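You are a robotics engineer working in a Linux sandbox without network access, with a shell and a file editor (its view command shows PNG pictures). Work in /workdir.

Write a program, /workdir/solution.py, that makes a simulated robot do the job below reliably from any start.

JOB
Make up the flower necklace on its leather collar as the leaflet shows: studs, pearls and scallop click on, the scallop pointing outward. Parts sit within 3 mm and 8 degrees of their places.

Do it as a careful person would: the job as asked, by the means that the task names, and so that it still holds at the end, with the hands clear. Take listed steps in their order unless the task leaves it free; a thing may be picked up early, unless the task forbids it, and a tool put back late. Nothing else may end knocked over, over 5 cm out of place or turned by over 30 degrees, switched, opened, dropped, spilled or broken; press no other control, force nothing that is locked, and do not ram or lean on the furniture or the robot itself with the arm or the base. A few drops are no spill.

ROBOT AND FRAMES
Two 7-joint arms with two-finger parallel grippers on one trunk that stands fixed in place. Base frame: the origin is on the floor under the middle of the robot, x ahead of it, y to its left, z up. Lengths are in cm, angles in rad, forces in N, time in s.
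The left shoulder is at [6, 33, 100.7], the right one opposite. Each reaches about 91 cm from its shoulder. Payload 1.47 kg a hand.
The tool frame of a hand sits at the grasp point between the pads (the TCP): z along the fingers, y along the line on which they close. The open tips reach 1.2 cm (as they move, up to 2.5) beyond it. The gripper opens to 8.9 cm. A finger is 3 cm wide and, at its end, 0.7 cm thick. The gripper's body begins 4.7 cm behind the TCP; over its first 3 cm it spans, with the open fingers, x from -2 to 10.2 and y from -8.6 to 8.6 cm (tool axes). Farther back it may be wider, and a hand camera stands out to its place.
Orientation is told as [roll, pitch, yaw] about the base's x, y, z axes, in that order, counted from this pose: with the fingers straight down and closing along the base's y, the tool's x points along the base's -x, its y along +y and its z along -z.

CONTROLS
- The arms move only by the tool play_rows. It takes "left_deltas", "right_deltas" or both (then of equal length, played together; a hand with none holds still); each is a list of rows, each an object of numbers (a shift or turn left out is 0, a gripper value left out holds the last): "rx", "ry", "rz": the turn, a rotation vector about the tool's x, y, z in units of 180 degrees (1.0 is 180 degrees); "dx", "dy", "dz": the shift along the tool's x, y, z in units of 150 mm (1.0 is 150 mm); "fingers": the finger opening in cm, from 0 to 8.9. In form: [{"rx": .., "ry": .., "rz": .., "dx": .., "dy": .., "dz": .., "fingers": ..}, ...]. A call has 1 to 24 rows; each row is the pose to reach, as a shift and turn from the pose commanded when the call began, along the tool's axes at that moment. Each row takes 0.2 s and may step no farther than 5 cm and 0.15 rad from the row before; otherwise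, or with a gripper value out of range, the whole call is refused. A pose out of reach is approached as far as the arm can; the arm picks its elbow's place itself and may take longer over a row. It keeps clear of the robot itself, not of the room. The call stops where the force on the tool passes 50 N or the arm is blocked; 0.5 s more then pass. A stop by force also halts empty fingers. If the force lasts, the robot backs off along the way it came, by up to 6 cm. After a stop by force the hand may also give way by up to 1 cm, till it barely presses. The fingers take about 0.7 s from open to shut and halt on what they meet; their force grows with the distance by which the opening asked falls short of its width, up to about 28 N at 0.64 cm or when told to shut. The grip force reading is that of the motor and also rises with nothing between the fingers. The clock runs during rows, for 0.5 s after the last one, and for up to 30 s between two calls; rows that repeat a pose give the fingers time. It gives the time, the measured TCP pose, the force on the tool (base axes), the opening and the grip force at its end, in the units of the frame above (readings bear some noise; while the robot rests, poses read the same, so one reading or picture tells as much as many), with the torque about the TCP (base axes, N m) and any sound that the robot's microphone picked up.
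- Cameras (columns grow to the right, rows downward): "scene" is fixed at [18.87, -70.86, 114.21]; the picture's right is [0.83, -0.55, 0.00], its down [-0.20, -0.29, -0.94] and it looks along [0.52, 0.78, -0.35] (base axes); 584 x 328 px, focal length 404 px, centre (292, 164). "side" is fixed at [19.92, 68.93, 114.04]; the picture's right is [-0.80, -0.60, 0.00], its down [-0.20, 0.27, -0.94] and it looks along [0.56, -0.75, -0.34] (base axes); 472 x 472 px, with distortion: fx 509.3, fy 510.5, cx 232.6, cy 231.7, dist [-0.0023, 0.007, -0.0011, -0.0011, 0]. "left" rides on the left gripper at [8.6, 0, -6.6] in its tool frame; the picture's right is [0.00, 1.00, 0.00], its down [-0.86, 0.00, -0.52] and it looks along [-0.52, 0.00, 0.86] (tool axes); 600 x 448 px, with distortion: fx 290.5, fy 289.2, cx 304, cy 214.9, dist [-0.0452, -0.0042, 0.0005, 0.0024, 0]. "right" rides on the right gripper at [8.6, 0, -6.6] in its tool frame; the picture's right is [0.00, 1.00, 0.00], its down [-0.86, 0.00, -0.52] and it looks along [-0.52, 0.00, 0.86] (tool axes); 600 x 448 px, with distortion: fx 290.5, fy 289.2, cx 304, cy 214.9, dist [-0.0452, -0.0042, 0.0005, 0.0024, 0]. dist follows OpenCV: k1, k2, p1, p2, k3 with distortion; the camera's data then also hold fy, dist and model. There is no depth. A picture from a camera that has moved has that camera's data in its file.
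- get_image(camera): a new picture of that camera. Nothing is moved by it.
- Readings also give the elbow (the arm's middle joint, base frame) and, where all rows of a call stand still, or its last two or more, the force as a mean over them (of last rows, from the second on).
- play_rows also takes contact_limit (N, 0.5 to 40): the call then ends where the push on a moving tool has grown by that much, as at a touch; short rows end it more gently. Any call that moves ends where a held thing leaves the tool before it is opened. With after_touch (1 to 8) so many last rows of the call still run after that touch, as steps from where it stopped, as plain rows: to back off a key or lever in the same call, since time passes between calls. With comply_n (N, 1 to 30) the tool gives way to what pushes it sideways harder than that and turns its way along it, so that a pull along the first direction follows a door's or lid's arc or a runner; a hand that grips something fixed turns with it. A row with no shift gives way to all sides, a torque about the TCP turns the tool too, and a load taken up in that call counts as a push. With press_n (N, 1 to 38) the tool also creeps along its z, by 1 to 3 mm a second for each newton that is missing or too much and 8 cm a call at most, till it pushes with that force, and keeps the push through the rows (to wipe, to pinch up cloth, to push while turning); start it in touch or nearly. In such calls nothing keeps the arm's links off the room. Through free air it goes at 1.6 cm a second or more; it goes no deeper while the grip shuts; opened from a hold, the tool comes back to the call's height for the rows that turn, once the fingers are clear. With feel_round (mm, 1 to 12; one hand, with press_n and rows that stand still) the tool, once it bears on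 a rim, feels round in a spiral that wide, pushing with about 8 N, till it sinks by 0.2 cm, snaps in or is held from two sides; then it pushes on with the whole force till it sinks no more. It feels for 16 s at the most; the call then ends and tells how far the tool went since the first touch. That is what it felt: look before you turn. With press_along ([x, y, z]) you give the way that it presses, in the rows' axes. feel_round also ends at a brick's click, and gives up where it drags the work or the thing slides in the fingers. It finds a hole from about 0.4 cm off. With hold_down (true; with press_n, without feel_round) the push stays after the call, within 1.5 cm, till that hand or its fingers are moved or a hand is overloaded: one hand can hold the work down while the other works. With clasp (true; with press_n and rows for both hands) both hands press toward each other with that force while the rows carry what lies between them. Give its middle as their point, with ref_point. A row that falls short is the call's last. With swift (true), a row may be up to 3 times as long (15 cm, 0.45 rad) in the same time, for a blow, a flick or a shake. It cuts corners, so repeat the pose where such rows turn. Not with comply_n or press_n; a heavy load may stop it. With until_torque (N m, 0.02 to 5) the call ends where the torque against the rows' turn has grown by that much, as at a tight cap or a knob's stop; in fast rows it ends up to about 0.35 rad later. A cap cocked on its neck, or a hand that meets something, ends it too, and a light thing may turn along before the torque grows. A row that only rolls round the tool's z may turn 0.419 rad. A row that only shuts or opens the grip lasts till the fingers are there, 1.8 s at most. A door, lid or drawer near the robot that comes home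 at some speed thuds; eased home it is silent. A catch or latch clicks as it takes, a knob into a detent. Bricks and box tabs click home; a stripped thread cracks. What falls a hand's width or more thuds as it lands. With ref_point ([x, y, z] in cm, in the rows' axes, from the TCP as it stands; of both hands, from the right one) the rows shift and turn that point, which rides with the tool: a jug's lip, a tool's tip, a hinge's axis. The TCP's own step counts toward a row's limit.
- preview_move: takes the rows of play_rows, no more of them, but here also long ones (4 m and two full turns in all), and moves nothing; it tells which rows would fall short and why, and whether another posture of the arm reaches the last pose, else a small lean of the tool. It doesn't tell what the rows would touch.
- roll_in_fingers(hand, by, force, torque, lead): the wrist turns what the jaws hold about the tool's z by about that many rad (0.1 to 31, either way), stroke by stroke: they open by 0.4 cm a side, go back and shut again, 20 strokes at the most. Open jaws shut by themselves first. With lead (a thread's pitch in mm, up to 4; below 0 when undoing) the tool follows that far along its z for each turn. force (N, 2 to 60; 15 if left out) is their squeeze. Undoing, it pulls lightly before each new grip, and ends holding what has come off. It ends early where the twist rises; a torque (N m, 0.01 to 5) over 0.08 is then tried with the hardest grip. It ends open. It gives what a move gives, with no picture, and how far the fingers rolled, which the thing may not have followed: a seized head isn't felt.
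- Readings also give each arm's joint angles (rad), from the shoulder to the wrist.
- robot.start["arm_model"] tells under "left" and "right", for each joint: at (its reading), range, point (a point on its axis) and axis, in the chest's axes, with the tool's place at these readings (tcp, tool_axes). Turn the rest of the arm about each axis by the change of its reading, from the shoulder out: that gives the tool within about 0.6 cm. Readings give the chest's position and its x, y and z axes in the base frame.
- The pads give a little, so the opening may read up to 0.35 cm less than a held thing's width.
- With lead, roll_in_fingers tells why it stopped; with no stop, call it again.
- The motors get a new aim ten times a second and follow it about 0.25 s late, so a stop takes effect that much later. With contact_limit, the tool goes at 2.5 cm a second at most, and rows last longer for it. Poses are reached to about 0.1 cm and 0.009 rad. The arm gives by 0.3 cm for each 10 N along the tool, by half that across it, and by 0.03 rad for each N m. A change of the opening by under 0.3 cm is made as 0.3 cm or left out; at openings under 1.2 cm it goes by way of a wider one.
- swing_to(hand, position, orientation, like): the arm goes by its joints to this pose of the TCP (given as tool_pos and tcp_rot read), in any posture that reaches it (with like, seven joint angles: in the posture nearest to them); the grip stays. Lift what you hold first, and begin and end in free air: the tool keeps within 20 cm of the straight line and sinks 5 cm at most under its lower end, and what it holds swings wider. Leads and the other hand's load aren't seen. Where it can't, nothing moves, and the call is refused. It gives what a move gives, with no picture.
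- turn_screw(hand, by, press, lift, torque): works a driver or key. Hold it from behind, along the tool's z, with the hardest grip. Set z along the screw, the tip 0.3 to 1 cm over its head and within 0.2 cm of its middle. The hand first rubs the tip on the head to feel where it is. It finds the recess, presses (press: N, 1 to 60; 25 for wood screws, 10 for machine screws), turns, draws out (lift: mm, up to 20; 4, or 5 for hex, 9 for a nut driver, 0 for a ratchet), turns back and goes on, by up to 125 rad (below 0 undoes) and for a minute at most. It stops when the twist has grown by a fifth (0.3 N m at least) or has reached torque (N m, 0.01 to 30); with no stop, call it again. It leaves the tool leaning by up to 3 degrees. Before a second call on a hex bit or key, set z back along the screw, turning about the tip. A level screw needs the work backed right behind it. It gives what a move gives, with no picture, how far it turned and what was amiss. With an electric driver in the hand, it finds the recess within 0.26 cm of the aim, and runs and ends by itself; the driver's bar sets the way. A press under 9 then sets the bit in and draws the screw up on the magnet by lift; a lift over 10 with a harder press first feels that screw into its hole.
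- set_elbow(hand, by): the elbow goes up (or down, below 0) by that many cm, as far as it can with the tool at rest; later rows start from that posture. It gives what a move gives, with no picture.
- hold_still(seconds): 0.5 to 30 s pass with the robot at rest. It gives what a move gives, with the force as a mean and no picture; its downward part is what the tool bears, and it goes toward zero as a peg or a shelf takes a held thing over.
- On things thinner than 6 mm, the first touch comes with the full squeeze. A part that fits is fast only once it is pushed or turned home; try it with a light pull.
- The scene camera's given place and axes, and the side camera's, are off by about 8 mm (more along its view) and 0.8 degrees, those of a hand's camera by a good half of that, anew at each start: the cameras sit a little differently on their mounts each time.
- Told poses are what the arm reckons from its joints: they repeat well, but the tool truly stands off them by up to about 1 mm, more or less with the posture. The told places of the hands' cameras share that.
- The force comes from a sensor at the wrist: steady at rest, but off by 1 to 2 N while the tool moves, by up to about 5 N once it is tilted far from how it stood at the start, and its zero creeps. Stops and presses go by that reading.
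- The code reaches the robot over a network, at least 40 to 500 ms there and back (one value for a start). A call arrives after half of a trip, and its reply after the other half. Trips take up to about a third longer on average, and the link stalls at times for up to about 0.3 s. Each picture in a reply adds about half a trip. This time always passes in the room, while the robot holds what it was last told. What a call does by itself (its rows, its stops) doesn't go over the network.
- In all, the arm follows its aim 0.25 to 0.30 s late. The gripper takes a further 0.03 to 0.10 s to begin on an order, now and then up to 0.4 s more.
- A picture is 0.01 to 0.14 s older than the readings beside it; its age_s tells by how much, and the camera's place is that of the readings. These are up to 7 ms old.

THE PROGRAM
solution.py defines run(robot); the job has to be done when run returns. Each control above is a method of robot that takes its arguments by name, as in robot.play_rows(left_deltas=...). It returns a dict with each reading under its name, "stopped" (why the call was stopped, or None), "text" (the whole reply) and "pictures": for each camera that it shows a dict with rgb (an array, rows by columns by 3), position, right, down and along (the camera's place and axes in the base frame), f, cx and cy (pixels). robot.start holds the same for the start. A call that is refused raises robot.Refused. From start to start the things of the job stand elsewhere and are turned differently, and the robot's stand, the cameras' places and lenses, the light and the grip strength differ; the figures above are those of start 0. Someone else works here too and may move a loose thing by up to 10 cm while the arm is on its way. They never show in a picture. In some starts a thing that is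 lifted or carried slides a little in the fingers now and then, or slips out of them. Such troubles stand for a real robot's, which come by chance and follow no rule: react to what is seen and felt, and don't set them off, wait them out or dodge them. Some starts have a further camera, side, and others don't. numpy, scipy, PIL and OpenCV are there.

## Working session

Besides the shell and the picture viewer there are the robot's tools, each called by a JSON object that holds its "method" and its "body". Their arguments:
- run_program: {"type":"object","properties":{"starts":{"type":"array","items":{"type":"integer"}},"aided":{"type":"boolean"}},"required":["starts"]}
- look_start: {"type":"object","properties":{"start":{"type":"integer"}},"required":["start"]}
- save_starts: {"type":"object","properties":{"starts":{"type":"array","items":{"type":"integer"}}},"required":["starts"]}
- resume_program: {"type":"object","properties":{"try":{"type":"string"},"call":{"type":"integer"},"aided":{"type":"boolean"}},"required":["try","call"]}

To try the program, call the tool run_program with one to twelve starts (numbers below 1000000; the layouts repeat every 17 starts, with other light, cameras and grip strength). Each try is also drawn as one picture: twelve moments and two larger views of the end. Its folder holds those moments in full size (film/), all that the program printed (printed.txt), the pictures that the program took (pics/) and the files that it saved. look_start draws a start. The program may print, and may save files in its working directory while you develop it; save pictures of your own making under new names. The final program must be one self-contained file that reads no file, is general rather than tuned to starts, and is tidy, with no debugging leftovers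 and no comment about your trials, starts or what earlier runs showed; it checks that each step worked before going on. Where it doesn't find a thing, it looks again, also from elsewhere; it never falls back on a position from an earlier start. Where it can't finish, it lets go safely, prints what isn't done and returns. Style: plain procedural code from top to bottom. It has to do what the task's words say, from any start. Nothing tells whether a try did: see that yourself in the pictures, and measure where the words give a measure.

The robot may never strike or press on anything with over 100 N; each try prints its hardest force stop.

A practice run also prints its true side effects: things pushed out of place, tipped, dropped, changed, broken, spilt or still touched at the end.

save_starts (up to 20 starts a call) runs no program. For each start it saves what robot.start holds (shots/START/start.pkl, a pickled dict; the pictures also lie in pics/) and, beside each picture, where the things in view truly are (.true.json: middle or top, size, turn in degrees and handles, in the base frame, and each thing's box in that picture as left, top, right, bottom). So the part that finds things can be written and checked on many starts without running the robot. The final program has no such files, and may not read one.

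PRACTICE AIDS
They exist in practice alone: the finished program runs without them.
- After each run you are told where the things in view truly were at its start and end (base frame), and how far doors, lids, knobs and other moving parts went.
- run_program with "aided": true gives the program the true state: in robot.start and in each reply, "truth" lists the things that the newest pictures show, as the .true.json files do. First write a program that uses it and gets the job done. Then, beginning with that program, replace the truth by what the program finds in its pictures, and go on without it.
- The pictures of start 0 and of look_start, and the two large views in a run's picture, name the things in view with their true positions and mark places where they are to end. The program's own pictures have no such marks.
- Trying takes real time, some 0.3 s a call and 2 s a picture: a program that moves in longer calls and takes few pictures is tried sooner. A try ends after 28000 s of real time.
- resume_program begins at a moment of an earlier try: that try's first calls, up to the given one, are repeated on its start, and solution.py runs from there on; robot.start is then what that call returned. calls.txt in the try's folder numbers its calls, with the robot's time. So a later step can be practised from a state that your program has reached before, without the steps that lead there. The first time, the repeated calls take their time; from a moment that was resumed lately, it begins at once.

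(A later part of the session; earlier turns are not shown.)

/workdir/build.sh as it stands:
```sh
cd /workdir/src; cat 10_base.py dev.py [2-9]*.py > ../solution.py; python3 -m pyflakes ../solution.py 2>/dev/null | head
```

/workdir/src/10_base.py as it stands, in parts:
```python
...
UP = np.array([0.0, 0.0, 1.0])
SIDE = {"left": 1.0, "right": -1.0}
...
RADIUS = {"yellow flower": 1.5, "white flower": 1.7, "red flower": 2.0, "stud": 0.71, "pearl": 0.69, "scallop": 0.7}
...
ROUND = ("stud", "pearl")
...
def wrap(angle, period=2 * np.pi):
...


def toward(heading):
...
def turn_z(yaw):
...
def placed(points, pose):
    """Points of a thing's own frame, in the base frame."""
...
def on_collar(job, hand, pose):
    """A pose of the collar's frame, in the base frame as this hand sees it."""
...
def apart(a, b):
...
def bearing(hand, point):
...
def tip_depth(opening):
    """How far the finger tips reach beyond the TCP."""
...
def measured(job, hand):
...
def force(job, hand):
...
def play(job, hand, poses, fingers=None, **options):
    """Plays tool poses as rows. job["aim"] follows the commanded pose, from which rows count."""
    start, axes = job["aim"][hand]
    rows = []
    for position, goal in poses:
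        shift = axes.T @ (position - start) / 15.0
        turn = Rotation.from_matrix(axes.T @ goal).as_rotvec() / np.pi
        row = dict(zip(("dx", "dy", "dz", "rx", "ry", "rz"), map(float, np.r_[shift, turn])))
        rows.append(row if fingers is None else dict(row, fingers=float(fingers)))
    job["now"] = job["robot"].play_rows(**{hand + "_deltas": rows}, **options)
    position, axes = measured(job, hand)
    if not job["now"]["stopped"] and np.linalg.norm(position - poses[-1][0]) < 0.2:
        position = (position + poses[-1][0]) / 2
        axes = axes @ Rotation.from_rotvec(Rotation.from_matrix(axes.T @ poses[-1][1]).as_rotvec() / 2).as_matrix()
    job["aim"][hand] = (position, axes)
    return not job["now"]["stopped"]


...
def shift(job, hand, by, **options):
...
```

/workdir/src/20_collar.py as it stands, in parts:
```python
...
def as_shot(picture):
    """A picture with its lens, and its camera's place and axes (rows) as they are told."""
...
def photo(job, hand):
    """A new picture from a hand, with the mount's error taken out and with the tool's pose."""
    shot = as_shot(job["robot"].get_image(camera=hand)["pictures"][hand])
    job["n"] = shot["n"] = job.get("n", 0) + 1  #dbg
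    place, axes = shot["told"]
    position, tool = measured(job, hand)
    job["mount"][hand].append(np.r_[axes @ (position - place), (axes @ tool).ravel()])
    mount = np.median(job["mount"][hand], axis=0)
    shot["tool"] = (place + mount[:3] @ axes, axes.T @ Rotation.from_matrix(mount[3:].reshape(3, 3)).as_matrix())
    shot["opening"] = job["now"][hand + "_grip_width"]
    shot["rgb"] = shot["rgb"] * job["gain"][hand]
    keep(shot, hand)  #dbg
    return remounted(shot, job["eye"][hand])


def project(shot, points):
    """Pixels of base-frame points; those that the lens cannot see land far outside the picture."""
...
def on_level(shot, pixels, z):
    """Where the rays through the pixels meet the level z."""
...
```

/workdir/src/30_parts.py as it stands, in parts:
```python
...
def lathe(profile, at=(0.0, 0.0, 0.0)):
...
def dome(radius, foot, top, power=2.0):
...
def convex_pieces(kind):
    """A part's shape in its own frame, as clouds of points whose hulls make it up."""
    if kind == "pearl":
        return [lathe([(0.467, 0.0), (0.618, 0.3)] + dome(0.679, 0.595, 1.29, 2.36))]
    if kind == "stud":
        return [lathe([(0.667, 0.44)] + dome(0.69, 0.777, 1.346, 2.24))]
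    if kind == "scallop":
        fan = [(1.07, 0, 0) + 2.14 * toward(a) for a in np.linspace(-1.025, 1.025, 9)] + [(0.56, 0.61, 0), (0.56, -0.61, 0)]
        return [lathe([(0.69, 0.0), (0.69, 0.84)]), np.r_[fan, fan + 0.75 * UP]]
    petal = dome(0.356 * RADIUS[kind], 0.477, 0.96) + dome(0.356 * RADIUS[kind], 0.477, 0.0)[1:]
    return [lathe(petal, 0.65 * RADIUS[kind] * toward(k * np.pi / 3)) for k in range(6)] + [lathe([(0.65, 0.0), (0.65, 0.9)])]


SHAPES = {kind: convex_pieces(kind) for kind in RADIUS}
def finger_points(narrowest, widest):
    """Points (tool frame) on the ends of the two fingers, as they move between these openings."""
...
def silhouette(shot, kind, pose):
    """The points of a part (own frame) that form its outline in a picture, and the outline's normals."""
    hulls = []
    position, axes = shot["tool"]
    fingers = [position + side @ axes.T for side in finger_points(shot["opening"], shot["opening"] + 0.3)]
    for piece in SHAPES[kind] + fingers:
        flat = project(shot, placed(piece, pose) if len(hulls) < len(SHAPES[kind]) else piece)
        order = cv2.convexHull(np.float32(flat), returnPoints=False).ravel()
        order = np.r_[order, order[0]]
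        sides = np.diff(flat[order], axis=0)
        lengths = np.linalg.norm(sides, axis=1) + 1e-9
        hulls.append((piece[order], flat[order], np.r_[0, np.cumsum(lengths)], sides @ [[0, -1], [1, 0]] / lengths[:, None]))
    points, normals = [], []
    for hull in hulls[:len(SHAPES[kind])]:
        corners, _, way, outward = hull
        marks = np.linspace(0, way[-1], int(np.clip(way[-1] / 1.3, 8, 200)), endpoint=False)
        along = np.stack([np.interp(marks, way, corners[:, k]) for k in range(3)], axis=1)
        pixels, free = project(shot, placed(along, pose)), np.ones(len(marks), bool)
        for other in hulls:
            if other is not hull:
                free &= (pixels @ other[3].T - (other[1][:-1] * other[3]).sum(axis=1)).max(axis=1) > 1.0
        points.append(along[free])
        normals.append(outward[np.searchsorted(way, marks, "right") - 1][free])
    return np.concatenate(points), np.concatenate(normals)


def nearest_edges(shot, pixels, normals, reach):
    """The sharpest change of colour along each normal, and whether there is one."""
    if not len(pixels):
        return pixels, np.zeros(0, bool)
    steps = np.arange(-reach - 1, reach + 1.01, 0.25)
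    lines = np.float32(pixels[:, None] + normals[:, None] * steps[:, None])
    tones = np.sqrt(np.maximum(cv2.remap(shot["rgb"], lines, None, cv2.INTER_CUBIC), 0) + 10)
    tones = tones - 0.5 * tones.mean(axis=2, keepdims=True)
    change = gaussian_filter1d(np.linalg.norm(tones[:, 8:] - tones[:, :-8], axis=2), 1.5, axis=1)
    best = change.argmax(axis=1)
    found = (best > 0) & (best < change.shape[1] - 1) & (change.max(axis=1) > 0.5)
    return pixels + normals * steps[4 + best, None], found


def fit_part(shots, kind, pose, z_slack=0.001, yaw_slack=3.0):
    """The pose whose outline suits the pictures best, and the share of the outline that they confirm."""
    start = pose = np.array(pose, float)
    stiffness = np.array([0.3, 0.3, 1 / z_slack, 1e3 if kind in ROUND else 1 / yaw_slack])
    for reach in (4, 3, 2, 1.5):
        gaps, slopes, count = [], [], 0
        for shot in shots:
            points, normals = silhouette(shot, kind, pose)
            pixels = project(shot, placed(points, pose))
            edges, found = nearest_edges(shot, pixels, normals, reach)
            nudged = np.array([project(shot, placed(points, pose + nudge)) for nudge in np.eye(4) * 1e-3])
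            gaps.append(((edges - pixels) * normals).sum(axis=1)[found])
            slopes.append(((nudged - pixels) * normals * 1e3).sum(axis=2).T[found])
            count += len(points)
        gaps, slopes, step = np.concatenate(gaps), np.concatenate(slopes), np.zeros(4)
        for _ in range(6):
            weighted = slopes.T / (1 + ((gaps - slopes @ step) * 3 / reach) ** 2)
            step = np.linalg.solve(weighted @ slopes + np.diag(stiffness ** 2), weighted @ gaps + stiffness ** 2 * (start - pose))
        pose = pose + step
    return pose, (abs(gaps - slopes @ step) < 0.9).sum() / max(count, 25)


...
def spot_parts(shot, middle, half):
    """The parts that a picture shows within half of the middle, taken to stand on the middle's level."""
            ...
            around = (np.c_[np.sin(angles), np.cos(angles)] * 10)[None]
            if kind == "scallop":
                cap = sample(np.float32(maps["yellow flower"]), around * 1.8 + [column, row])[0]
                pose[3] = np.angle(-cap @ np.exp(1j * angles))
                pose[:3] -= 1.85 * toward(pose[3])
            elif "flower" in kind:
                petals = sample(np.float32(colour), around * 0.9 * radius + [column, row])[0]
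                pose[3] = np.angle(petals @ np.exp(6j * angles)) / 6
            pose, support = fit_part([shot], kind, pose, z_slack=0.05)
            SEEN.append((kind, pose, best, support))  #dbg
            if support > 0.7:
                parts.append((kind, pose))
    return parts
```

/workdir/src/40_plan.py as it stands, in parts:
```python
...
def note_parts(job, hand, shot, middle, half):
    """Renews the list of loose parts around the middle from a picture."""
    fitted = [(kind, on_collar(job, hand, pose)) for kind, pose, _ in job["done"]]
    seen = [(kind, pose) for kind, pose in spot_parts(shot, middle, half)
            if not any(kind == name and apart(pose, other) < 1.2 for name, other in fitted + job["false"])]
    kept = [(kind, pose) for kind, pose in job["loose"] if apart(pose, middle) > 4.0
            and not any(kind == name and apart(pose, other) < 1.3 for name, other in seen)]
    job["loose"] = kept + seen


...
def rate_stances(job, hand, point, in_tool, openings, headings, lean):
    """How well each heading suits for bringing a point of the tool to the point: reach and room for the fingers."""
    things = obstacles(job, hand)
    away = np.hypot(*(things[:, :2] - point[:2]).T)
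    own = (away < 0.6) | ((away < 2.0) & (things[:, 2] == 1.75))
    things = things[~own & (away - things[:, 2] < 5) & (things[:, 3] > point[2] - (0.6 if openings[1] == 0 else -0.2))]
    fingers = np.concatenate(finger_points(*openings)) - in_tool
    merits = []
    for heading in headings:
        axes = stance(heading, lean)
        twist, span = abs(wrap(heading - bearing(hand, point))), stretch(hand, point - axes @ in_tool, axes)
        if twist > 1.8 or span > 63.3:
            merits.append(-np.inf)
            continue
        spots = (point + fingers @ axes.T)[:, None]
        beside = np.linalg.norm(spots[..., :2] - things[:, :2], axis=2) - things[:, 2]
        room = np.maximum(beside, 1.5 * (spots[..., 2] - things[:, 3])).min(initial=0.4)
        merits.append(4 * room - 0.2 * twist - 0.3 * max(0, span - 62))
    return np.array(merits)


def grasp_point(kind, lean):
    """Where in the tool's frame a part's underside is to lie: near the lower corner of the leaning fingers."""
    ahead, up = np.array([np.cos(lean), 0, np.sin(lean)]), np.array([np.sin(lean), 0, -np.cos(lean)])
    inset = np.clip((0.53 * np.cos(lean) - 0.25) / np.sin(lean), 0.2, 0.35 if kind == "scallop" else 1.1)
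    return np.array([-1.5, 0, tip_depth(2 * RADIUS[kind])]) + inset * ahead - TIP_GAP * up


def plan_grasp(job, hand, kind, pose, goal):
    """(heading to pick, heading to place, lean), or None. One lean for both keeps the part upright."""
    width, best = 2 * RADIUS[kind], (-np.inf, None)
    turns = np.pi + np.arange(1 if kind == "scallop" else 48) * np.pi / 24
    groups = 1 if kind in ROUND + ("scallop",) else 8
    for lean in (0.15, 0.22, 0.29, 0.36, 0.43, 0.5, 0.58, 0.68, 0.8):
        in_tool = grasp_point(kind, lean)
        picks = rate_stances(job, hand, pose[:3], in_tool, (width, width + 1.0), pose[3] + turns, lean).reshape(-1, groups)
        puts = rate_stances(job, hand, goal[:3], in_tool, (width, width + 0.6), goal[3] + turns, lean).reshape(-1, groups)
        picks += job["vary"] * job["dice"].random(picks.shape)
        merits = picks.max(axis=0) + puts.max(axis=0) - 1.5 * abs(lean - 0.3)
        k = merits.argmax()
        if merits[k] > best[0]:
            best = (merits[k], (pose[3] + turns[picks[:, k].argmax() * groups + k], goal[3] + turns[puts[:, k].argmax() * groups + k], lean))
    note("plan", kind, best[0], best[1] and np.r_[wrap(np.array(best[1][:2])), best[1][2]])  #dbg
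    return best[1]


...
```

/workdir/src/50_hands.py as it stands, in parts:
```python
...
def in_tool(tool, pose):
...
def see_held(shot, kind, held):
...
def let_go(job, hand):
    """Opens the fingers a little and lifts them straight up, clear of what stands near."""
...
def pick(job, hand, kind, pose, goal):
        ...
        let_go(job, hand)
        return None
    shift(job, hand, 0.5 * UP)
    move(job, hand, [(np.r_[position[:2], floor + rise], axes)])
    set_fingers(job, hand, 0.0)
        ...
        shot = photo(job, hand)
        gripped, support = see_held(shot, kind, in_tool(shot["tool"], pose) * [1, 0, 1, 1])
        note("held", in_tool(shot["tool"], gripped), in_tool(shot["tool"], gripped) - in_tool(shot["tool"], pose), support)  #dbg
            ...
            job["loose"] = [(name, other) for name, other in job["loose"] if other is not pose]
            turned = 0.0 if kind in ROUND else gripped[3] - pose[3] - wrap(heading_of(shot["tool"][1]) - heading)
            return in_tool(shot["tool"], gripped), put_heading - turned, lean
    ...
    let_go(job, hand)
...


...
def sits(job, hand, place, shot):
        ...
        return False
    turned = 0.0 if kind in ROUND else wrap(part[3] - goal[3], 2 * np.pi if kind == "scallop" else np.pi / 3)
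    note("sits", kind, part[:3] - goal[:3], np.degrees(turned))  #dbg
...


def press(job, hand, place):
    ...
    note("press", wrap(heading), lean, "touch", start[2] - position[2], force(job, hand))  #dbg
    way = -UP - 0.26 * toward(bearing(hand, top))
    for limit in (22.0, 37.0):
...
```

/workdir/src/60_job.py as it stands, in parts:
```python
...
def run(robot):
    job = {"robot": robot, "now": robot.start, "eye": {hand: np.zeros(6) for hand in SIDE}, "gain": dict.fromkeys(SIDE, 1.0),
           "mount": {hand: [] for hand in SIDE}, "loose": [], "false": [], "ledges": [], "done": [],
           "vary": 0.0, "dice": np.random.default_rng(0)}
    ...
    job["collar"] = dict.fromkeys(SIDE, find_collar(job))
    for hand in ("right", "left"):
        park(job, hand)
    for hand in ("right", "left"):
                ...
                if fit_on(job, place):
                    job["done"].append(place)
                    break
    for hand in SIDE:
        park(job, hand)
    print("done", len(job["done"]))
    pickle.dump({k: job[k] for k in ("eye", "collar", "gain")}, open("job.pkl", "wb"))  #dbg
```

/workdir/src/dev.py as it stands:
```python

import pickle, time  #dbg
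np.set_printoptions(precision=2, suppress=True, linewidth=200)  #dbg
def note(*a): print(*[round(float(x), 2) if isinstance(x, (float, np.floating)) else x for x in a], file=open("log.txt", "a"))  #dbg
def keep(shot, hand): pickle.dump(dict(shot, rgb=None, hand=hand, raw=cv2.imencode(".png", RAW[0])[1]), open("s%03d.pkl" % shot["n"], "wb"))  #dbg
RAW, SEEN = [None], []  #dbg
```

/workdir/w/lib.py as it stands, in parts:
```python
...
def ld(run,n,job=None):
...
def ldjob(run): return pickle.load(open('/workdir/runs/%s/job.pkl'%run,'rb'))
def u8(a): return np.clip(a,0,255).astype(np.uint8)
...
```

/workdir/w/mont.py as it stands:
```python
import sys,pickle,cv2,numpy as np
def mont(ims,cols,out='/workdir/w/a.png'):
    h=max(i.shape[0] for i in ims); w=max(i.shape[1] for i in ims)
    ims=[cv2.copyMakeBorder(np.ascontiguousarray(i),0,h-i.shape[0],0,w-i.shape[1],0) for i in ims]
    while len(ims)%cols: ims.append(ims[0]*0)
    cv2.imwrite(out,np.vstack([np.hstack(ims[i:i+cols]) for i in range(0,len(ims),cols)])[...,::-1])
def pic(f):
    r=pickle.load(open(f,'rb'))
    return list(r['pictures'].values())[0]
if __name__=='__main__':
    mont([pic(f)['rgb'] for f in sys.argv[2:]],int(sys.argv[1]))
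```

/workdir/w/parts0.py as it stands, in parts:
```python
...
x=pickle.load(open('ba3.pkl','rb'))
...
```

View /workdir/runs/011_start0/film.png

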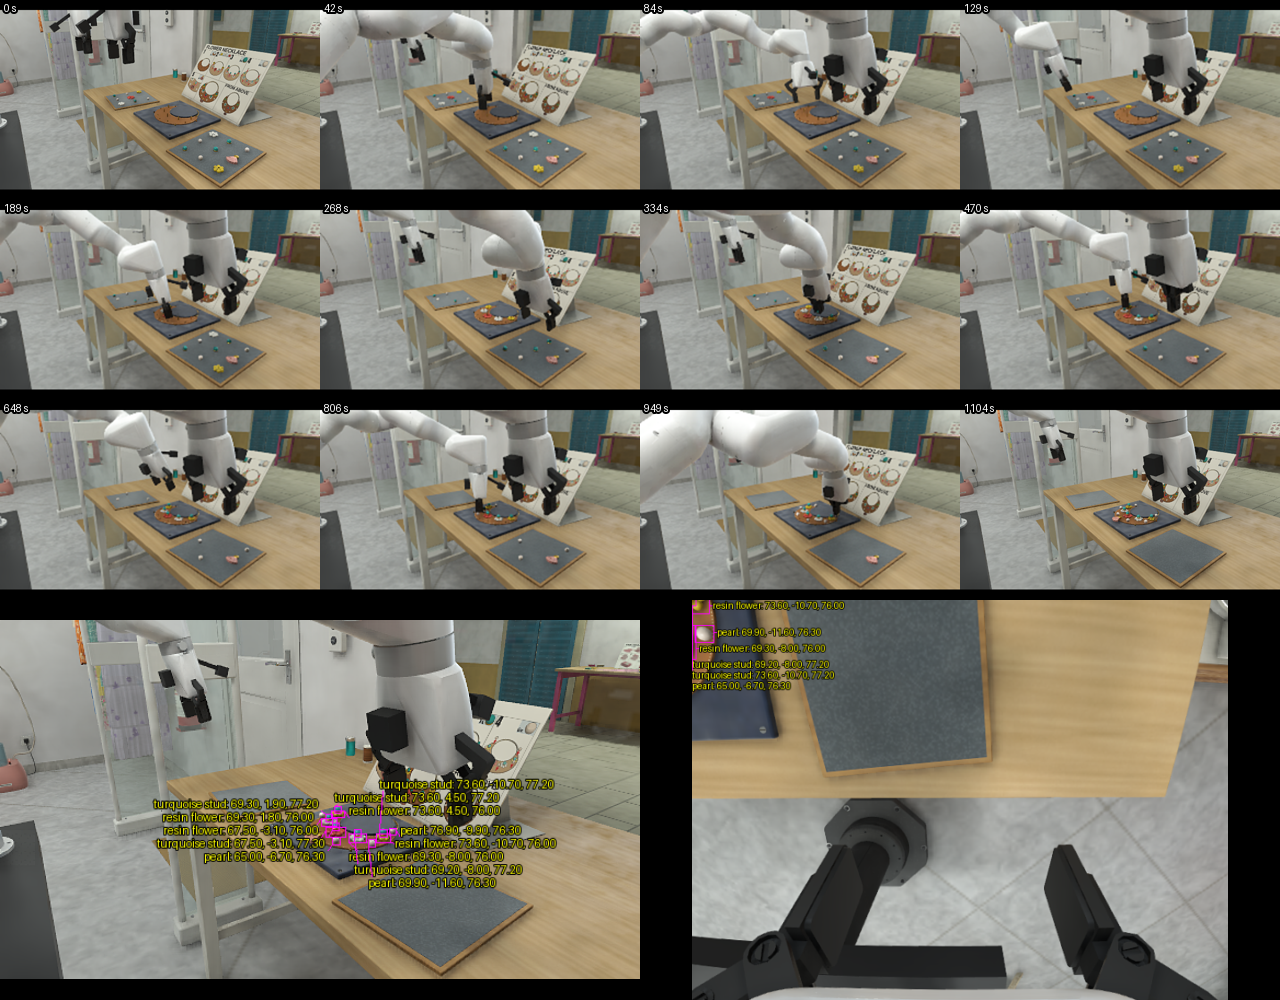

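```bash
cd /workdir/runs/011_start0; grep -v "^plan\|^view\|^collar\|^rough\|^eased\|^grip\|^touch" log.txt | cut -c1-120 | sed -n '55,400p' | awk '{printf "%s | ", $0} /=====/{print ""}' | sed 's/line up/LU/g; s/  */ /g' | cut -c1-700; grep -n "stopped\|contact" calls.txt | head -3; sed -n '150,153p' calls.txt | cut -c1-300
```

```text
===== ('stud', (1.87, 7.66, 0.9, 0.0), 1.45) 0 358.1 | 
at [65.61 21.73 74.95 0. ] 0.82 -0.8 | held [-0.59 -0.1 2.76 0.13] [ 0.06 -0.14 0.02 -0. ] 0.9 | LU 60 [ 0. -0.03 -1.09] slid 0.0 0.94 yaw -0.26 | down 0.17 1 [-0.5 -0.1 1. ] | sits stud [-0.05 -0.01 -0. ] 0.0 | press -0.4 0.17 touch -0.01 [-0.3 -0.1 0.9] | pressed False [-0.57 -0.45 2.3 ] [-0.01 -0.03 0. ] | pressed True [-1.42 -0.49 3.3 ] [ 0.03 -0.02 -0.11] | ===== ('stud', (-2.49, 4.955, 0.9, 0.0), 1.45) 0 411.5 | 
gone | ===== ('stud', (-2.49, 4.955, 0.9, 0.0), 1.45) 1 419.3 | 
not there | ===== ('stud', (-2.49, 4.955, 0.9, 0.0), 1.45) 2 422.2 | 
at [62.42 29.74 74.96 -0. ] 0.93 -0.72 | held [-0.6 -0.09 2.81 0.26] [ 0.04 -0.1 0.01 0. ] 0.78 | LU 68 [ 0.12 -0.12 -0.96] slid 0.01 0.8 yaw -0.13 | LU 69 [-0.03 -0.02 -0.87] slid 0.01 0.86 yaw -0.13 | down 0.2 1 [-0.7 -0.1 0.8] | sits stud [-0.08 0. -0.01] 0.0 | press -0.46 0.07 touch 0.01 [-0.2 -0.1 0.6] | pressed False [-0.76 -0.04 2.8 ] [ 0. 0. -0.02] | pressed True [-1.79 0.01 3. ] [ 0.09 -0.02 -0.14] | ===== ('stud', (-4.3, 0.0, 0.9, 0.0), 1.45) 0 472.7 | 
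at [ 58.38 -24.89 74.92 -0. ] 0.9 -0.8 | held [-0.64 -0.05 2.85 -0.13] [ 0. -0.05 0. 0. ] 0.84 | LU 74 [ 0.08 -0.06 -1.02] slid 0.03 0.93 yaw 0.26 | down 0.15 1 [ 0.6 -0.2 0.6] | does not sit | ===== ('stud', (-4.3, 0.0, 0.9, 0.0), 1.45) 1 507.4 | 
loose [('pea', [73.5, -36.4]), ('sca', [67.7, -36.9]), ('pea', [65.4, -24.3]), ('pea', [59.0, -31.3]), ('pea', [67.3, 34 | loose [('pea', [67.3, 34.5]), ('pea', [72.5, 20.9]), ('pea', [59.5, 29.1]), ('pea', [65.3, -24.2]), ('pea', [58.9, -31.2 | loose [('pea', [65.3, -24.2]), ('pea', [58.9, -31.2]), ('sca', [67.7, -36.9]), ('pea', [73.5, -36.4]), ('pea', [69.3, -7 | loose [('pea', [72.6, 20.8]), ('pea', [67.3, 34.5]), ('pea', [59.5, 29.1]), ('pea', [65.4, -24.3]), ('pea', [59.0, -31.3 | ===== ('stud', (-4.3, 0.0, 0.9, 0.0), 1.45) 2 564.1 | 
loose [('pea', [65.4, -24.3]), ('pea', [59.0, -31.3]), ('sca', [67.7, -36.9]), ('pea', [73.5, -36.4]), ('pea', [67.3, 34 | loose [('pea', [67.3, 34.5]), ('pea', [72.5, 20.9]), ('pea', [59.5, 29.1]), ('pea', [59.0, -31.2]), ('pea', [65.4, -24.2 | loose [('pea', [59.0, -31.2]), ('pea', [65.4, -24.2]), ('sca', [67.7, -36.9]), ('pea', [73.5, -36.4]), ('pea', [70.2, -7 | loose [('pea', [72.6, 20.8]), ('pea', [67.3, 34.5]), ('pea', [59.5, 29.1]), ('pea', [65.3, -24.2]), ('pea', [58.9, -31.2 | ===== ('stud', (-4.3, 0.0, 0.9, 0.0), 1.45) 3 619.4 | 
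loose [('pea', [65.3, -24.2]), ('pea', [58.9, -31.2]), ('sca', [67.7, -36.9]), ('pea', [73.5, -36.4]), ('pea', [67.3, 34 | loose [('pea', [67.3, 34.5]), ('pea', [72.5, 20.8]), ('pea', [59.5, 29.0]), ('pea', [65.3, -24.2]), ('pea', [58.9, -31.2 | loose [('pea', [65.3, -24.2]), ('pea', [58.9, -31.2]), ('sca', [67.7, -36.9]), ('pea', [73.5, -36.4]), ('pea', [70.3, -7 | loose [('pea', [72.6, 20.8]), ('pea', [67.2, 34.5]), ('pea', [59.5, 29.1]), ('pea', [65.4, -24.3]), ('pea', [59.0, -31.3 | ===== ('pearl', (5.19, 6.88, 0.0, 0.0), 0.55) 0 674.2 | 
at [72.55 20.83 75. -0. ] 1.0 -0.7 | held [-1.22 -0.11 2.64 0.13] [-0.02 -0.14 -0.01 -0. ] 0.92 | LU 115 [ 0.02 -0.07 -1. ] slid 0.01 0.97 yaw 0.13 | down 0.24 1 [-0.8 -0.2 1.2] | sits pearl [-0.02 0.01 0.02] 0.0 | press -0.39 0.32 touch 0.02 [-0.4 -0.1 1.1] | pressed True [-2.28 -1.04 3.1 ] [-0.05 0.07 -0.15] | ===== ('pearl', (-1.87, 8.54, 0.0, 0.0), 0.55) 0 721.9 | 
at [67.3 34.46 74.98 -0. ] 1.0 -0.67 | held [-0.67 -0.11 2.75 -0. ] [-0.01 -0.14 -0. -0. ] 0.81 | LU 120 [ 0.04 -0.11 -0.92] slid 0.01 0.76 yaw 0.0 | down 0.24 1 [-0.7 -0.4 0.6] | sits pearl [ 0.01 -0.04 0.01] 0.0 | press -0.4 0.02 touch 0.06 [-0.7 -0.1 0.6] | pressed True [-1.35 -0.14 2.3 ] [-0.03 -0.02 -0.11] | ===== ('pearl', (-6.745, 3.6, 0.0, 0.0), 0.55) 0 767.7 | 
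at [59.51 29. 74.96 0. ] 1.0 -0.69 | held [-0.58 -0.1 2.8 0.13] [ 0.03 -0.08 0.01 -0. ] 0.71 | LU 125 [ 0.12 -0.07 -0.95] slid 0.02 0.88 yaw 0.26 | LU 126 [-0.01 0.01 -0.88] slid 0.02 0.89 yaw 0.26 | down 0.15 1 [-0.6 -0.2 1.1] | sits pearl [-0.02 0.05 0.02] 0.0 | press -0.5 0.02 touch -0.01 [-0.7 -0.1 0.5] | pressed True [-1.24 -0.22 1.8 ] [-0.02 -0.02 -0.12] | ===== ('pearl', (-6.745, -3.6, 0.0, 0.0), 0.55) 0 813.2 | 
at [ 58.97 -31.28 74.95 0. ] 1.0 -0.75 | held [-0.59 -0.04 2.74 0. ] [-0.04 -0.06 -0.01 0. ] 0.86 | LU 131 [-0.05 -0.02 -0.99] slid 0.03 0.86 yaw -0.12 | down 0.14 1 [ 0.4 -0.4 0.6] | sits pearl [-0. -0.07 0.02] 0.0 | press 0.42 0.02 touch -0.01 [ 0.4 -0.5 0.7] | pressed True [-0.4 -0.15 1.2 ] [-0.03 0.03 -0.11] | ===== ('pearl', (-1.87, -8.54, 0.0, 0.0), 0.55) 0 861.3 | 
at [ 73.48 -36.4 74.94 0. ] 1.0 -0.77 | held [-0.57 -0.04 2.76 -0. ] [-0.02 -0.04 -0.01 0. ] 0.82 | LU 136 [ 0.02 0.05 -0.9 ] slid 0.01 0.86 yaw 0.01 | down 0.11 1 [ 0.4 -0.1 0.6] | sits pearl [0.02 0.07 0.01] 0.0 | press 0.32 0.02 touch -0.04 [ 0.3 -0.1 0.6] | pressed True [-0.25 -0.44 1.7 ] [-0.05 0.05 -0.1 ] | ===== ('pearl', (5.19, -6.88, 0.0, 0.0), 0.55) 0 907.4 | 
at [ 65.38 -24.27 75.04 0. ] 1.0 -0.69 | held [-0.59 -0.05 2.67 -0.13] [ 0.02 -0.08 0.01 -0. ] 0.85 | LU 141 [-0.01 -0.03 -1. ] slid 0.02 0.69 yaw -0.14 | down 0.28 1 [ 0.7 -0.3 0.7] | sits pearl [-0.05 -0.06 0.02] 0.0 | press 0.31 0.22 touch -0.0 [0.4 0. 0.9] | pressed True [-0.22 -0.67 2.8 ] [-0.06 0.01 -0.16] | ===== ('scallop', (-8.12, 0.0, 0.0, 3.141592653589793), 0.55) 0 951.5 | 
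gone | ===== ('scallop', (-8.12, 0.0, 0.0, 3.141592653589793), 0.55) 1 958.2 | 
at [ 67.66 -36.9 74.96 -3.05] 0.79 -0.75 | held [-1.33 -0.07 2.61 -3.14] [-0.17 -0.08 -0.09 -0. ] 0.79 | LU 148 [-0.03 0.04 -0.98] slid 0.01 0.8 yaw -0.0 | down 0.17 1 [ 0.1 -0.6 0.7] | does not sit | ===== ('scallop', (-8.12, 0.0, 0.0, 3.141592653589793), 0.55) 2 988.2 | 
loose [] | loose [] | loose [('pea', [69.3, -7.1]), ('pea', [70.2, -7.6])] | loose [('sca', [63.2, -2.9]), ('stu', [67.9, -1.8])] | not there | ===== ('scallop', (-8.12, 0.0, 0.0, 3.141592653589793), 0.55) 3 1050.2 | 
loose [('stu', [67.9, -1.8]), ('pea', [68.5, -7.6]), ('pea', [68.5, 1.6])] | loose [('stu', [67.9, -1.8]), ('pea', [68.5, -7.6]), ('pea', [68.5, 1.6])] | loose [('pea', [68.5, -7.6]), ('sca', [63.3, -3.1]), ('pea', [70.2, -7.6])] | not there | 
150 280.5 s play_rows
151 280.8 s get_image
152 282.4 s play_rows
153 285.0 s play_rows
```

```bash
cd /workdir/w; cat >> lib.py <<'E'
def drawp(im,sh,k,p,col=(0,255,0),sc=1,off=(0,0)):
    pts,_=silhouette(sh,k,p)
    for q in (project(sh,placed(pts,p))+.5-off)*sc-.5: cv2.circle(im,(int(round(q[0])),int(round(q[1]))),0,col,-1)
def crop(sh,box=(190,170,410,390),sc=2,parts=()):
    im=cv2.resize(u8(sh['rgb'])[box[1]:box[3],box[0]:box[2]],None,fx=sc,fy=sc,interpolation=cv2.INTER_CUBIC)
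    for k,p in parts: drawp(im,sh,k,p,sc=sc,off=box[:2])
    cv2.putText(im,str(sh['n']),(3,15),0,.5,(255,255,255)); return im
E
python3 - <<'E' 2>&1 | tail -20
from lib import *
run='011_start0'; job=ldjob(run); ims=[]
for n,mid in ((75,(67.4,-3,76.6)),(144,(67.7,-36.9,74.95)),(146,(67.7,-36.9,74.95)),(149,(63.6,-3,75.7)),(50,(73.6,-10.6,76.6)),(143,(67.7,-36.9,74.95)),(148,(63.6,-3,76.7)),(147,(67.7,-36.9,74.95))):
    sh=ld(run,n,job); del SEEN[:]; spot_parts(sh,np.array(mid),2)
    print(n,[(k,p,round(b,2),round(s,2)) for k,p,b,s in SEEN]); ims.append(crop(sh,box=(190,170,410,390) if n!=143 else (190,70,410,290),parts=[(k,p) for k,p,b,s in SEEN]))
mont(ims,4)
E
```

```text
75 [('red flower', array([68.14, -2.76, 76.6 , -0.23]), 0.61, np.float64(0.2)), ('stud', array([67.44, -3.02, 76.61, -0.  ]), 0.93, np.float64(0.62))]
144 [('scallop', array([ 67.65, -36.92,  74.95,  -3.03]), 0.88, np.float64(0.5))]
146 [('scallop', array([ 67.66, -36.92,  74.96,  -3.04]), 0.85, np.float64(0.58))]
149 [('scallop', array([63.59, -3.01, 75.7 , -3.18]), 0.78, np.float64(0.71))]
50 [('yellow flower', array([ 74.38, -10.42,  76.6 ,  -0.01]), 0.62, np.float64(0.32)), ('stud', array([ 73.41, -10.53,  76.6 ,  -0.  ]), 0.93, np.float64(0.95))]
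143 [('scallop', array([ 67.7 , -36.9 ,  74.97,  -3.05]), 0.95, np.float64(0.89))]
148 [('scallop', array([63.62, -3.03, 76.7 ,  3.01]), 0.95, np.float64(0.7))]
147 [('scallop', array([ 67.46, -36.84,  74.94,   3.2 ]), 0.9, np.float64(0.76))]
```

View /workdir/w/a.png

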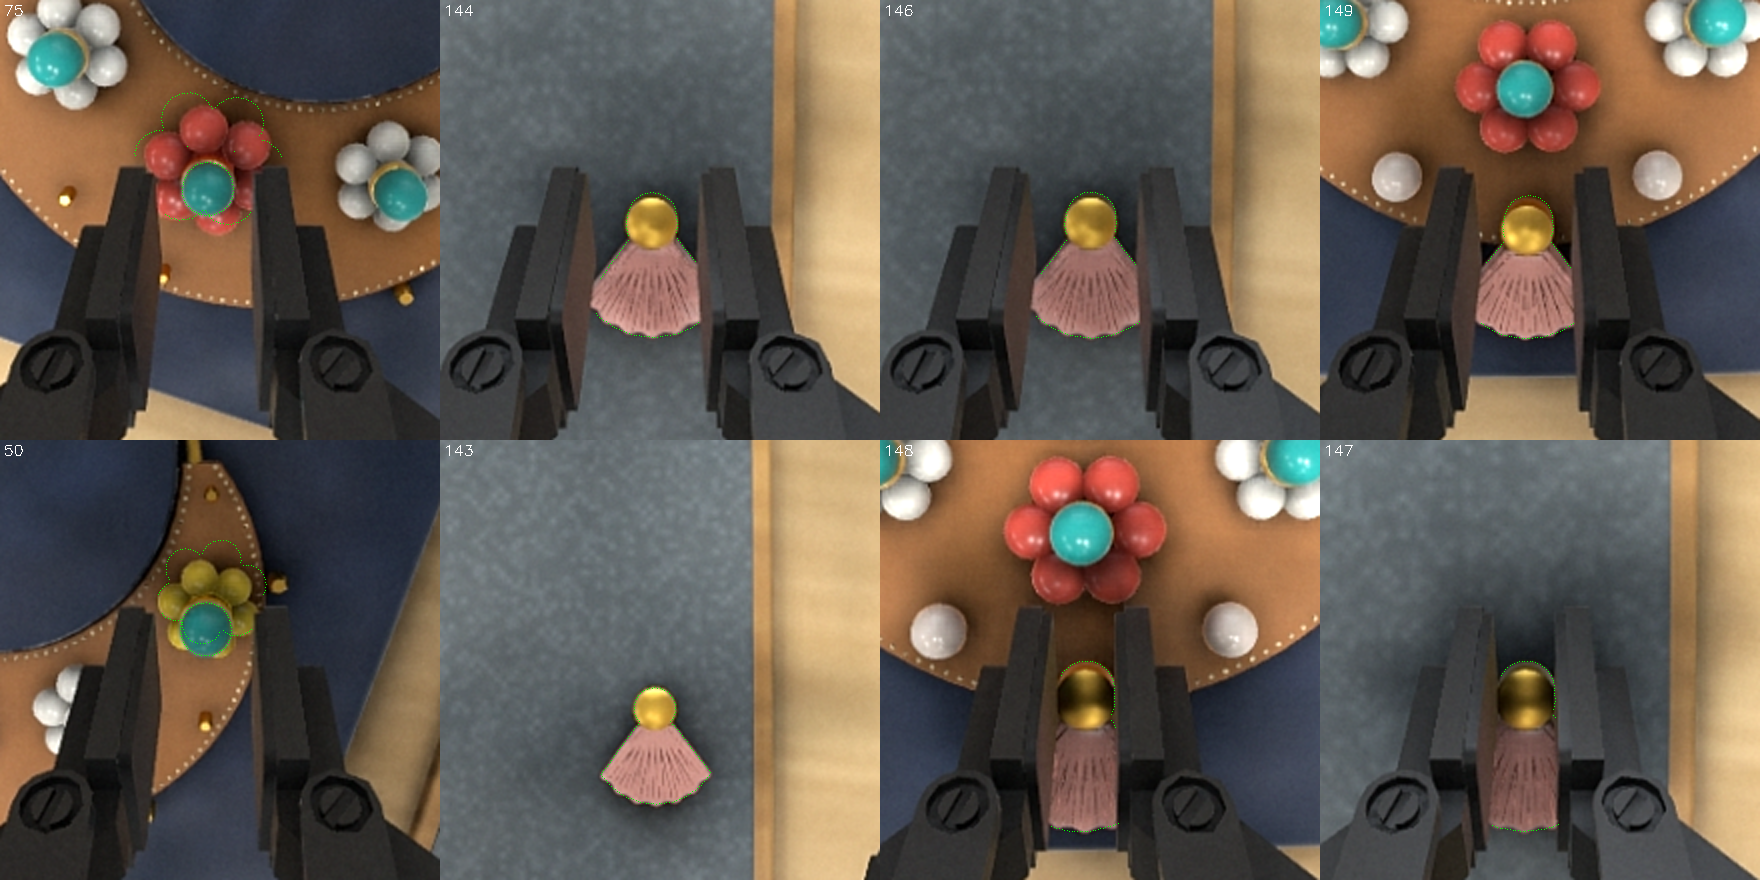

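```bash
cd /workdir/src; python3 - <<'E'
s=open('30_parts.py').read()
s=s.replace('''def nearest_edges(shot, pixels, normals, reach):
    """The sharpest change of colour along each normal, and whether there is one."""''','''def nearest_edges(shot, kind, pixels, normals, reach):
    """The sharpest change of colour along each normal (for a stud: the end of turquoise), and whether there is one."""''')
s=s.replace('''    change = gaussian_filter1d(np.linalg.norm(tones[:, 8:] - tones[:, :-8], axis=2), 1.5, axis=1)
''','''    change = tones[:, 8:] - tones[:, :-8]
    change = change @ [0.8, -0.5, -0.3] if kind == "stud" else np.linalg.norm(change, axis=2)
    change = gaussian_filter1d(change, 1.5, axis=1)
''')
s=s.replace("nearest_edges(shot, pixels, normals, reach)\n            nud","nearest_edges(shot, kind, pixels, normals, reach)\n            nud")
s=s.replace("[lathe([(0.69, 0.0), (0.69, 0.84)]), np.r_[fan, fan + 0.75 * UP]]","[lathe(dome(0.69, 0.76, 0.9)), np.r_[fan, fan + 0.75 * UP]]")
s=s.replace("            if other is not hull:","            if other is not hull and other[0][:, 2].max() > corners[:, 2].min():")
s=s.replace("z_slack=0.05)","z_slack=0.15)")
open('30_parts.py','w').write(s)
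E
cd ../w; cat > t5.py <<'E'
from lib import *
run='011_start0'; job=ldjob(run)
def mk(kind,s):
    if kind=='stud': return [lathe([(s[4],s[5])]+dome(s[0],s[1],s[2],s[3]))]
    fan=[(s[3],0,0)+s[4]*toward(a) for a in np.linspace(-s[5],s[5],9)]+[(s[6],s[7],0),(s[6],-s[7],0)]
    return [lathe(dome(s[0],s[1],s[1]+.12)),np.r_[fan+s[2]*UP,fan+s[8]*UP]]
import parts0
ts=[dict(as_shot(c),tool=(np.array([0,0,500.]),np.eye(3)),opening=8.9) for c in parts0.ts]
def vis(c,P):
    q=project(c,P); return (q>4).all() and q[:,0].max()<595 and q[:,1].max()<440 and not ((q[:,1]>268)&(abs(q[:,0]-290)>95)).any()
def refit(kind,s,ps,extra):
    s=np.array(s,float); ps=np.array(ps,float)
    for reach in (2.5,2,2,1.5,1.5):
        SHAPES[kind]=mk(kind,s); ob=[]
        base=np.vstack(mk(kind,s)); tree=cKDTree(base)
        for j,p in enumerate(ps):
            for c in (ts if j<len(ps)-len(extra) else extra[j-len(ps)][0]):
                if not vis(c,placed(base,p)): continue
                pts,nr=silhouette(c,kind,p); e,ok=nearest_edges(c,kind,project(c,placed(pts,p)),nr,reach)
                d,i=tree.query(pts[ok],2); w=d[:,::-1]/(d.sum(1,keepdims=True)+1e-9)
                ob.append((j,c,pts[ok],nr[ok],e[ok],i,w))
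        zs=[74.82]*(len(ps)-len(extra))+[e[1] for e in extra]
        def f(v):
            dl=np.vstack(mk(kind,v[:len(s)]))-base; q=v[len(s):].reshape(-1,4); r=[]
            for j,c,pts,nr,e,i,w in ob: r.append(((project(c,placed(pts+(dl[i]*w[...,None]).sum(1),q[j]))-e)*nr).sum(1))
            return np.concatenate(r+[(q[:,2]-zs)*1000,q[:,3]-ps[:,3],(v[:len(s)]-s)*3])
        z=least_squares(f,np.r_[s,ps.ravel()],loss='soft_l1',f_scale=.4); s=z.x[:len(s)]; ps=z.x[len(s):].reshape(-1,4)
    np.set_printoptions(precision=3); print(kind,s,ps[0],len(ob),round(z.fun.std(),3))
refit('stud',[.69,.777,1.346,2.24,.667,.44],[(58.4,-24.9,74.8,0),(65.9,-30.65,74.8,0),(72.9,-30.05,74.8,0),(72.88,-30.04,74.97,0),(65.93,-30.64,74.97,0)],[([ld(run,n,job) for n in ns],74.97) for ns in ((46,47),(51,52))])
refit('scallop',[.69,.78,0,1.07,2.14,1.025,.56,.61,.7],[(67.7,-36.93,74.8,3.228),(67.68,-36.9,74.97,3.23)],[([ld(run,n,job) for n in (143,144,145,146)],74.97)])
E
python3 t5.py 2>&1 | tail -4; sed -n '143,175p' ../runs/011_start0/calls.txt | awk '{printf "%s %s %s; ", $1,$2,$4}'
```

```text
stud [0.654 0.614 1.401 2.292 0.649 0.421] [-1376113.234  -632871.712       74.82        -0.   ] 5 0.169
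scallop [ 0.716  0.74  -0.     1.081  2.17   1.03   0.595  0.665  0.59 ] [-307623.781  540257.811      74.82        3.228] 4 0.454
143 268.3 get_image; 144 271.0 play_rows; 145 271.5 get_image; 146 273.1 play_rows; 147 276.4 play_rows; 148 277.6 play_rows; 149 278.8 play_rows; 150 280.5 play_rows; 151 280.8 get_image; 152 282.4 play_rows; 153 285.0 play_rows; 154 286.3 play_rows; 155 286.6 get_image; 156 290.1 play_rows; 157 291.7 play_rows; 158 293.4 play_rows; 159 293.7 get_image; 160 295.8 play_rows; 161 298.6 play_rows; 162 303.7 play_rows; 163 304.9 play_rows; 164 310.3 play_rows; 165 311.6 play_rows; 166 313.2 play_rows; 167 316.8 play_rows; 168 317.1 get_image; 169 319.8 play_rows; 170 320.2 get_image; 171 321.6 play_rows; 172 325.0 play_rows; 173 326.2 play_rows; 174 327.5 play_rows; 175 329.1 play_rows; 
```

```bash
cd /workdir/w; sed -i "s/tool=(np.array(\[0,0,500.\]),np.eye(3))/tool=(np.array(c['position'])+1e3*(np.array(c['along'])+2*np.array(c['right'])),np.eye(3))/" t5.py; python3 t5.py 2>&1 | tail -4
```

```text
stud [0.667 0.627 1.232 3.124 0.668 0.454] [ 58.357 -24.856  74.82    0.016] 27 0.376
scallop [0.712 0.797 0.065 1.065 2.166 1.024 0.532 0.613 0.738] [ 67.714 -36.909  74.82    3.234] 13 0.443
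```

```bash
cd /workdir/src; python3 - <<'E'
s=open('30_parts.py').read()
s=s.replace("[lathe([(0.667, 0.44)] + dome(0.69, 0.777, 1.346, 2.24))]","[lathe([(0.66, 0.44)] + dome(0.662, 0.62, 1.32, 2.7))]")
s=s.replace("fan = [(1.07, 0, 0) + 2.14 * toward(a) for a in np.linspace(-1.025, 1.025, 9)] + [(0.56, 0.61, 0), (0.56, -0.61, 0)]","fan = [(1.07, 0, 0) + 2.165 * toward(a) for a in np.linspace(-1.025, 1.025, 9)] + [(0.55, 0.63, 0), (0.55, -0.63, 0)]")
s=s.replace("[lathe(dome(0.69, 0.76, 0.9)), np.r_[fan, fan + 0.75 * UP]]","[lathe(dome(0.712, 0.78, 0.9)), np.r_[fan, fan + 0.72 * UP]]")
s=s.replace("(abs(gaps - slopes @ step) < 0.9).sum()",'(abs(gaps - slopes @ step) < (1.3 if kind == "scallop" else 1.0)).sum()')
open('30_parts.py','w').write(s)
E
cd ../w; python3 - <<'E' 2>&1 | tail -20
from lib import *
run='011_start0'; job=ldjob(run); ims=[]
for n,mid in ((75,(67.4,-3,76.6)),(144,(67.7,-36.9,74.95)),(146,(67.7,-36.9,74.95)),(149,(63.6,-3,75.7)),(50,(73.6,-10.6,76.6)),(143,(67.7,-36.9,74.95)),(148,(63.6,-3,76.7)),(147,(67.7,-36.9,74.95)),(46,(72.88,-30,74.95)),(47,(72.88,-30,74.95)),(48,(72.88,-30,74.95)),(49,(73.5,-10.6,77.6))):
    sh=ld(run,n,job); del SEEN[:]; spot_parts(sh,np.array(mid),2)
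    print(n,[(k,p,round(b,2),round(float(s),2)) for k,p,b,s in SEEN if 'flo' not in k])
E
```

```text
75 [('stud', array([67.52, -3.  , 76.8 ,  0.  ]), 0.93, 0.94)]
144 [('scallop', array([ 67.68, -36.93,  74.94,  -3.06]), 0.88, 0.93)]
146 [('scallop', array([ 67.65, -36.92,  74.92,  -3.06]), 0.85, 0.96)]
149 [('scallop', array([63.44, -2.97, 75.46, -3.13]), 0.78, 0.73)]
50 [('stud', array([ 73.44, -10.53,  76.73,  -0.  ]), 0.93, 1.0)]
143 [('scallop', array([ 67.68, -36.9 ,  74.93,  -3.05]), 0.95, 0.98)]
148 [('scallop', array([63.59, -3.03, 76.6 ,  3.08]), 0.95, 0.89)]
147 [('scallop', array([ 67.45, -36.84,  74.89,   3.08]), 0.9, 0.85)]
46 [('stud', array([ 72.9 , -30.04,  74.91,  -0.  ]), 0.94, 1.0)]
47 [('stud', array([ 72.86, -30.02,  74.86,  -0.  ]), 0.95, 1.0)]
48 [('stud', array([ 72.94, -30.03,  74.98,  -0.  ]), 0.91, 0.92), ('pearl', array([ 71.27, -30.11,  74.95,   0.  ]), 0.63, 0.22)]
49 [('stud', array([ 73.61, -10.59,  77.69,  -0.  ]), 0.86, 1.0)]
```

```bash
cd /workdir/src; python3 - <<'E'
s=open('30_parts.py').read()
s=s.replace("[lathe([(0.66, 0.44)] + dome(0.662, 0.62, 1.32, 2.7))]","[lathe([(0.665, 0.44)] + dome(0.67, 0.62, 1.32, 2.7))]")
open('30_parts.py','w').write(s)
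s=open('10_base.py').read()
s=s.replace('''    position, axes = measured(job, hand)
    if not job["now"]["stopped"] and''','''    job["clicks"] += "snap" in job["now"]["text"]
    trace(job, hand, options)  #dbg
    position, axes = measured(job, hand)
    if not job["now"]["stopped"] and''')
open('10_base.py','w').write(s)
s=open('20_collar.py').read()
s=s.replace('''    shot = as_shot(job["robot"].get_image(camera=hand)["pictures"][hand])
    job["n"]''','''    reply = job["robot"].get_image(camera=hand)
    shot = as_shot(reply["pictures"][hand])
    job["n"]''')
s=s.replace('''    keep(shot, hand)  #dbg''','''    keep(job, shot, hand, reply)  #dbg''')
open('20_collar.py','w').write(s)
s=open('40_plan.py').read()
a=s.index('    fitted = ['); b=s.index('    kept = ')
s=s[:a]+'''    seen = spot_parts(shot, middle, half)
    for name, pose, _ in job["done"]:
        pixel = project(shot, on_collar(job, hand, pose)[:3] + 0.6 * UP)
        alike = ("pearl", name) if name == "white flower" else (name,)
        seen = [(kind, part) for kind, part in seen
                if kind not in alike or apart(part, on_level(shot, pixel, part[2] + 0.6)[0]) > RADIUS[name] + 0.3]
'''+s[b:]
s=s.replace("return np.array([-1.5, 0, tip_depth(2 * RADIUS[kind])]) +",'return np.array([-1.5, job["middle"][hand], tip_depth(2 * RADIUS[kind])]) +')
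s=s.replace("def grasp_point(kind, lean)","def grasp_point(job, hand, kind, lean)").replace("= grasp_point(kind, lean)","= grasp_point(job, hand, kind, lean)")
s=s.replace("fingers = np.concatenate(finger_points(*openings)) - in_tool","fingers = np.concatenate(finger_points(*openings)) - in_tool * [1, 0, 1]")
open('40_plan.py','w').write(s)
s=open('50_hands.py').read()
s=s.replace("grasp_point(kind, lean)","grasp_point(job, hand, kind, lean)")
s=s.replace('''        gripped, support = see_held(shot, kind, in_tool(shot["tool"], pose) * [1, 0, 1, 1])''','''        expected = in_tool(shot["tool"], pose)
        expected[1] = job["middle"][hand]
        gripped, support = see_held(shot, kind, expected)''')
s=s.replace('''            turned = 0.0 if kind in ROUND else gripped''','''            job["middle"][hand] = (job["middle"][hand] + in_tool(shot["tool"], gripped)[1]) / 2
            turned = 0.0 if kind in ROUND else gripped''')
s=s.replace('''    turned = 0.0 if kind in ROUND else wrap(part[3] - goal[3], 2''','''    part = fit_part([shot], kind, np.r_[on_level(shot, project(shot, part[:3] + 0.6 * UP), goal[2] + 0.65)[0] - 0.6 * UP, part[3]])[0]
    turned = 0.0 if kind in ROUND else wrap(part[3] - goal[3], 2''')
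a=s.index("    way = -UP - 0.26"); 
s=s[:a]+'''    way, clicks = -UP - 0.26 * toward(bearing(hand, top)), job["clicks"]
    for limit in (26.0, 40.0):
        aim = job["aim"][hand][0]
        if play(job, hand, [(aim + way * depth, axes) for depth in np.linspace(0, 0.125 * limit, 21)[1:]], contact_limit=limit):
            shift(job, hand, -way * 0.125 * limit, step=0.5)
        note("pressed", job["clicks"] - clicks, force(job, hand) @ turn_z(bearing(hand, top)), (measured(job, hand)[0] - start) @ turn_z(bearing(hand, top)))  #dbg
        if job["clicks"] > clicks:
            break
    let_go(job, hand)
    return job["clicks"] > clicks
'''
open('50_hands.py','w').write(s)
s=open('60_job.py').read()
s=s.replace('"false": [], ','"middle": dict.fromkeys(SIDE, 0.0), "clicks": 0, ')
s=s.replace('''    for hand in ("right", "left"):
        take_turn''','''    for hand in ("right", "left"):
        take_turn''')
s=s.replace('''                    job["done"].append(place)
                    break
''','''                    job["done"].append(place)
                    break
            else:
                break
''')
s=s.replace('''    pickle.dump({k: job[k] for k in ("eye", "collar", "gain")}, open("job.pkl", "wb"))  #dbg
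''','')
open('60_job.py','w').write(s)
E
cat > dev.py <<'E'

import pickle, time  #dbg
np.set_printoptions(precision=2, suppress=True, linewidth=200)  #dbg
def note(*a): print(*[round(float(x), 2) if isinstance(x, (float, np.floating)) else x for x in a], file=open("log.txt", "a"))  #dbg
def keep(job, shot, hand, reply):  #dbg
    pickle.dump(dict(shot, rgb=None, hand=hand, truth=reply.get("truth"), raw=cv2.imencode(".png", RAW[0])[1]), open("s%03d.pkl" % shot["n"], "wb"))  #dbg
    pickle.dump({k: job[k] for k in ("eye", "collar", "gain")}, open("job.pkl", "wb"))  #dbg
    job["calls"] = job.get("calls", 0) + 1  #dbg
    print("pic", shot["n"], file=open("trace.txt", "a"))  #dbg
    for t in reply.get("truth") or []:  #dbg
        q = (np.array(t.get("centre", [0, 0, 0])) - shot["tool"][0]) @ shot["tool"][1]  #dbg
        if np.linalg.norm(q - [-0.5, 0, 2.2]) < 1.5: note("  true", shot["n"], q, t.get("tilt"), t.get("yaw"))  #dbg
def trace(job, hand, options): print(job["now"]["clock"], hand, options, job["now"]["text"].replace("\n", " | "), file=open("trace.txt", "a"))  #dbg
RAW, SEEN = [None], []  #dbg
E
sh ../build.sh
```

```text
(no output)
```

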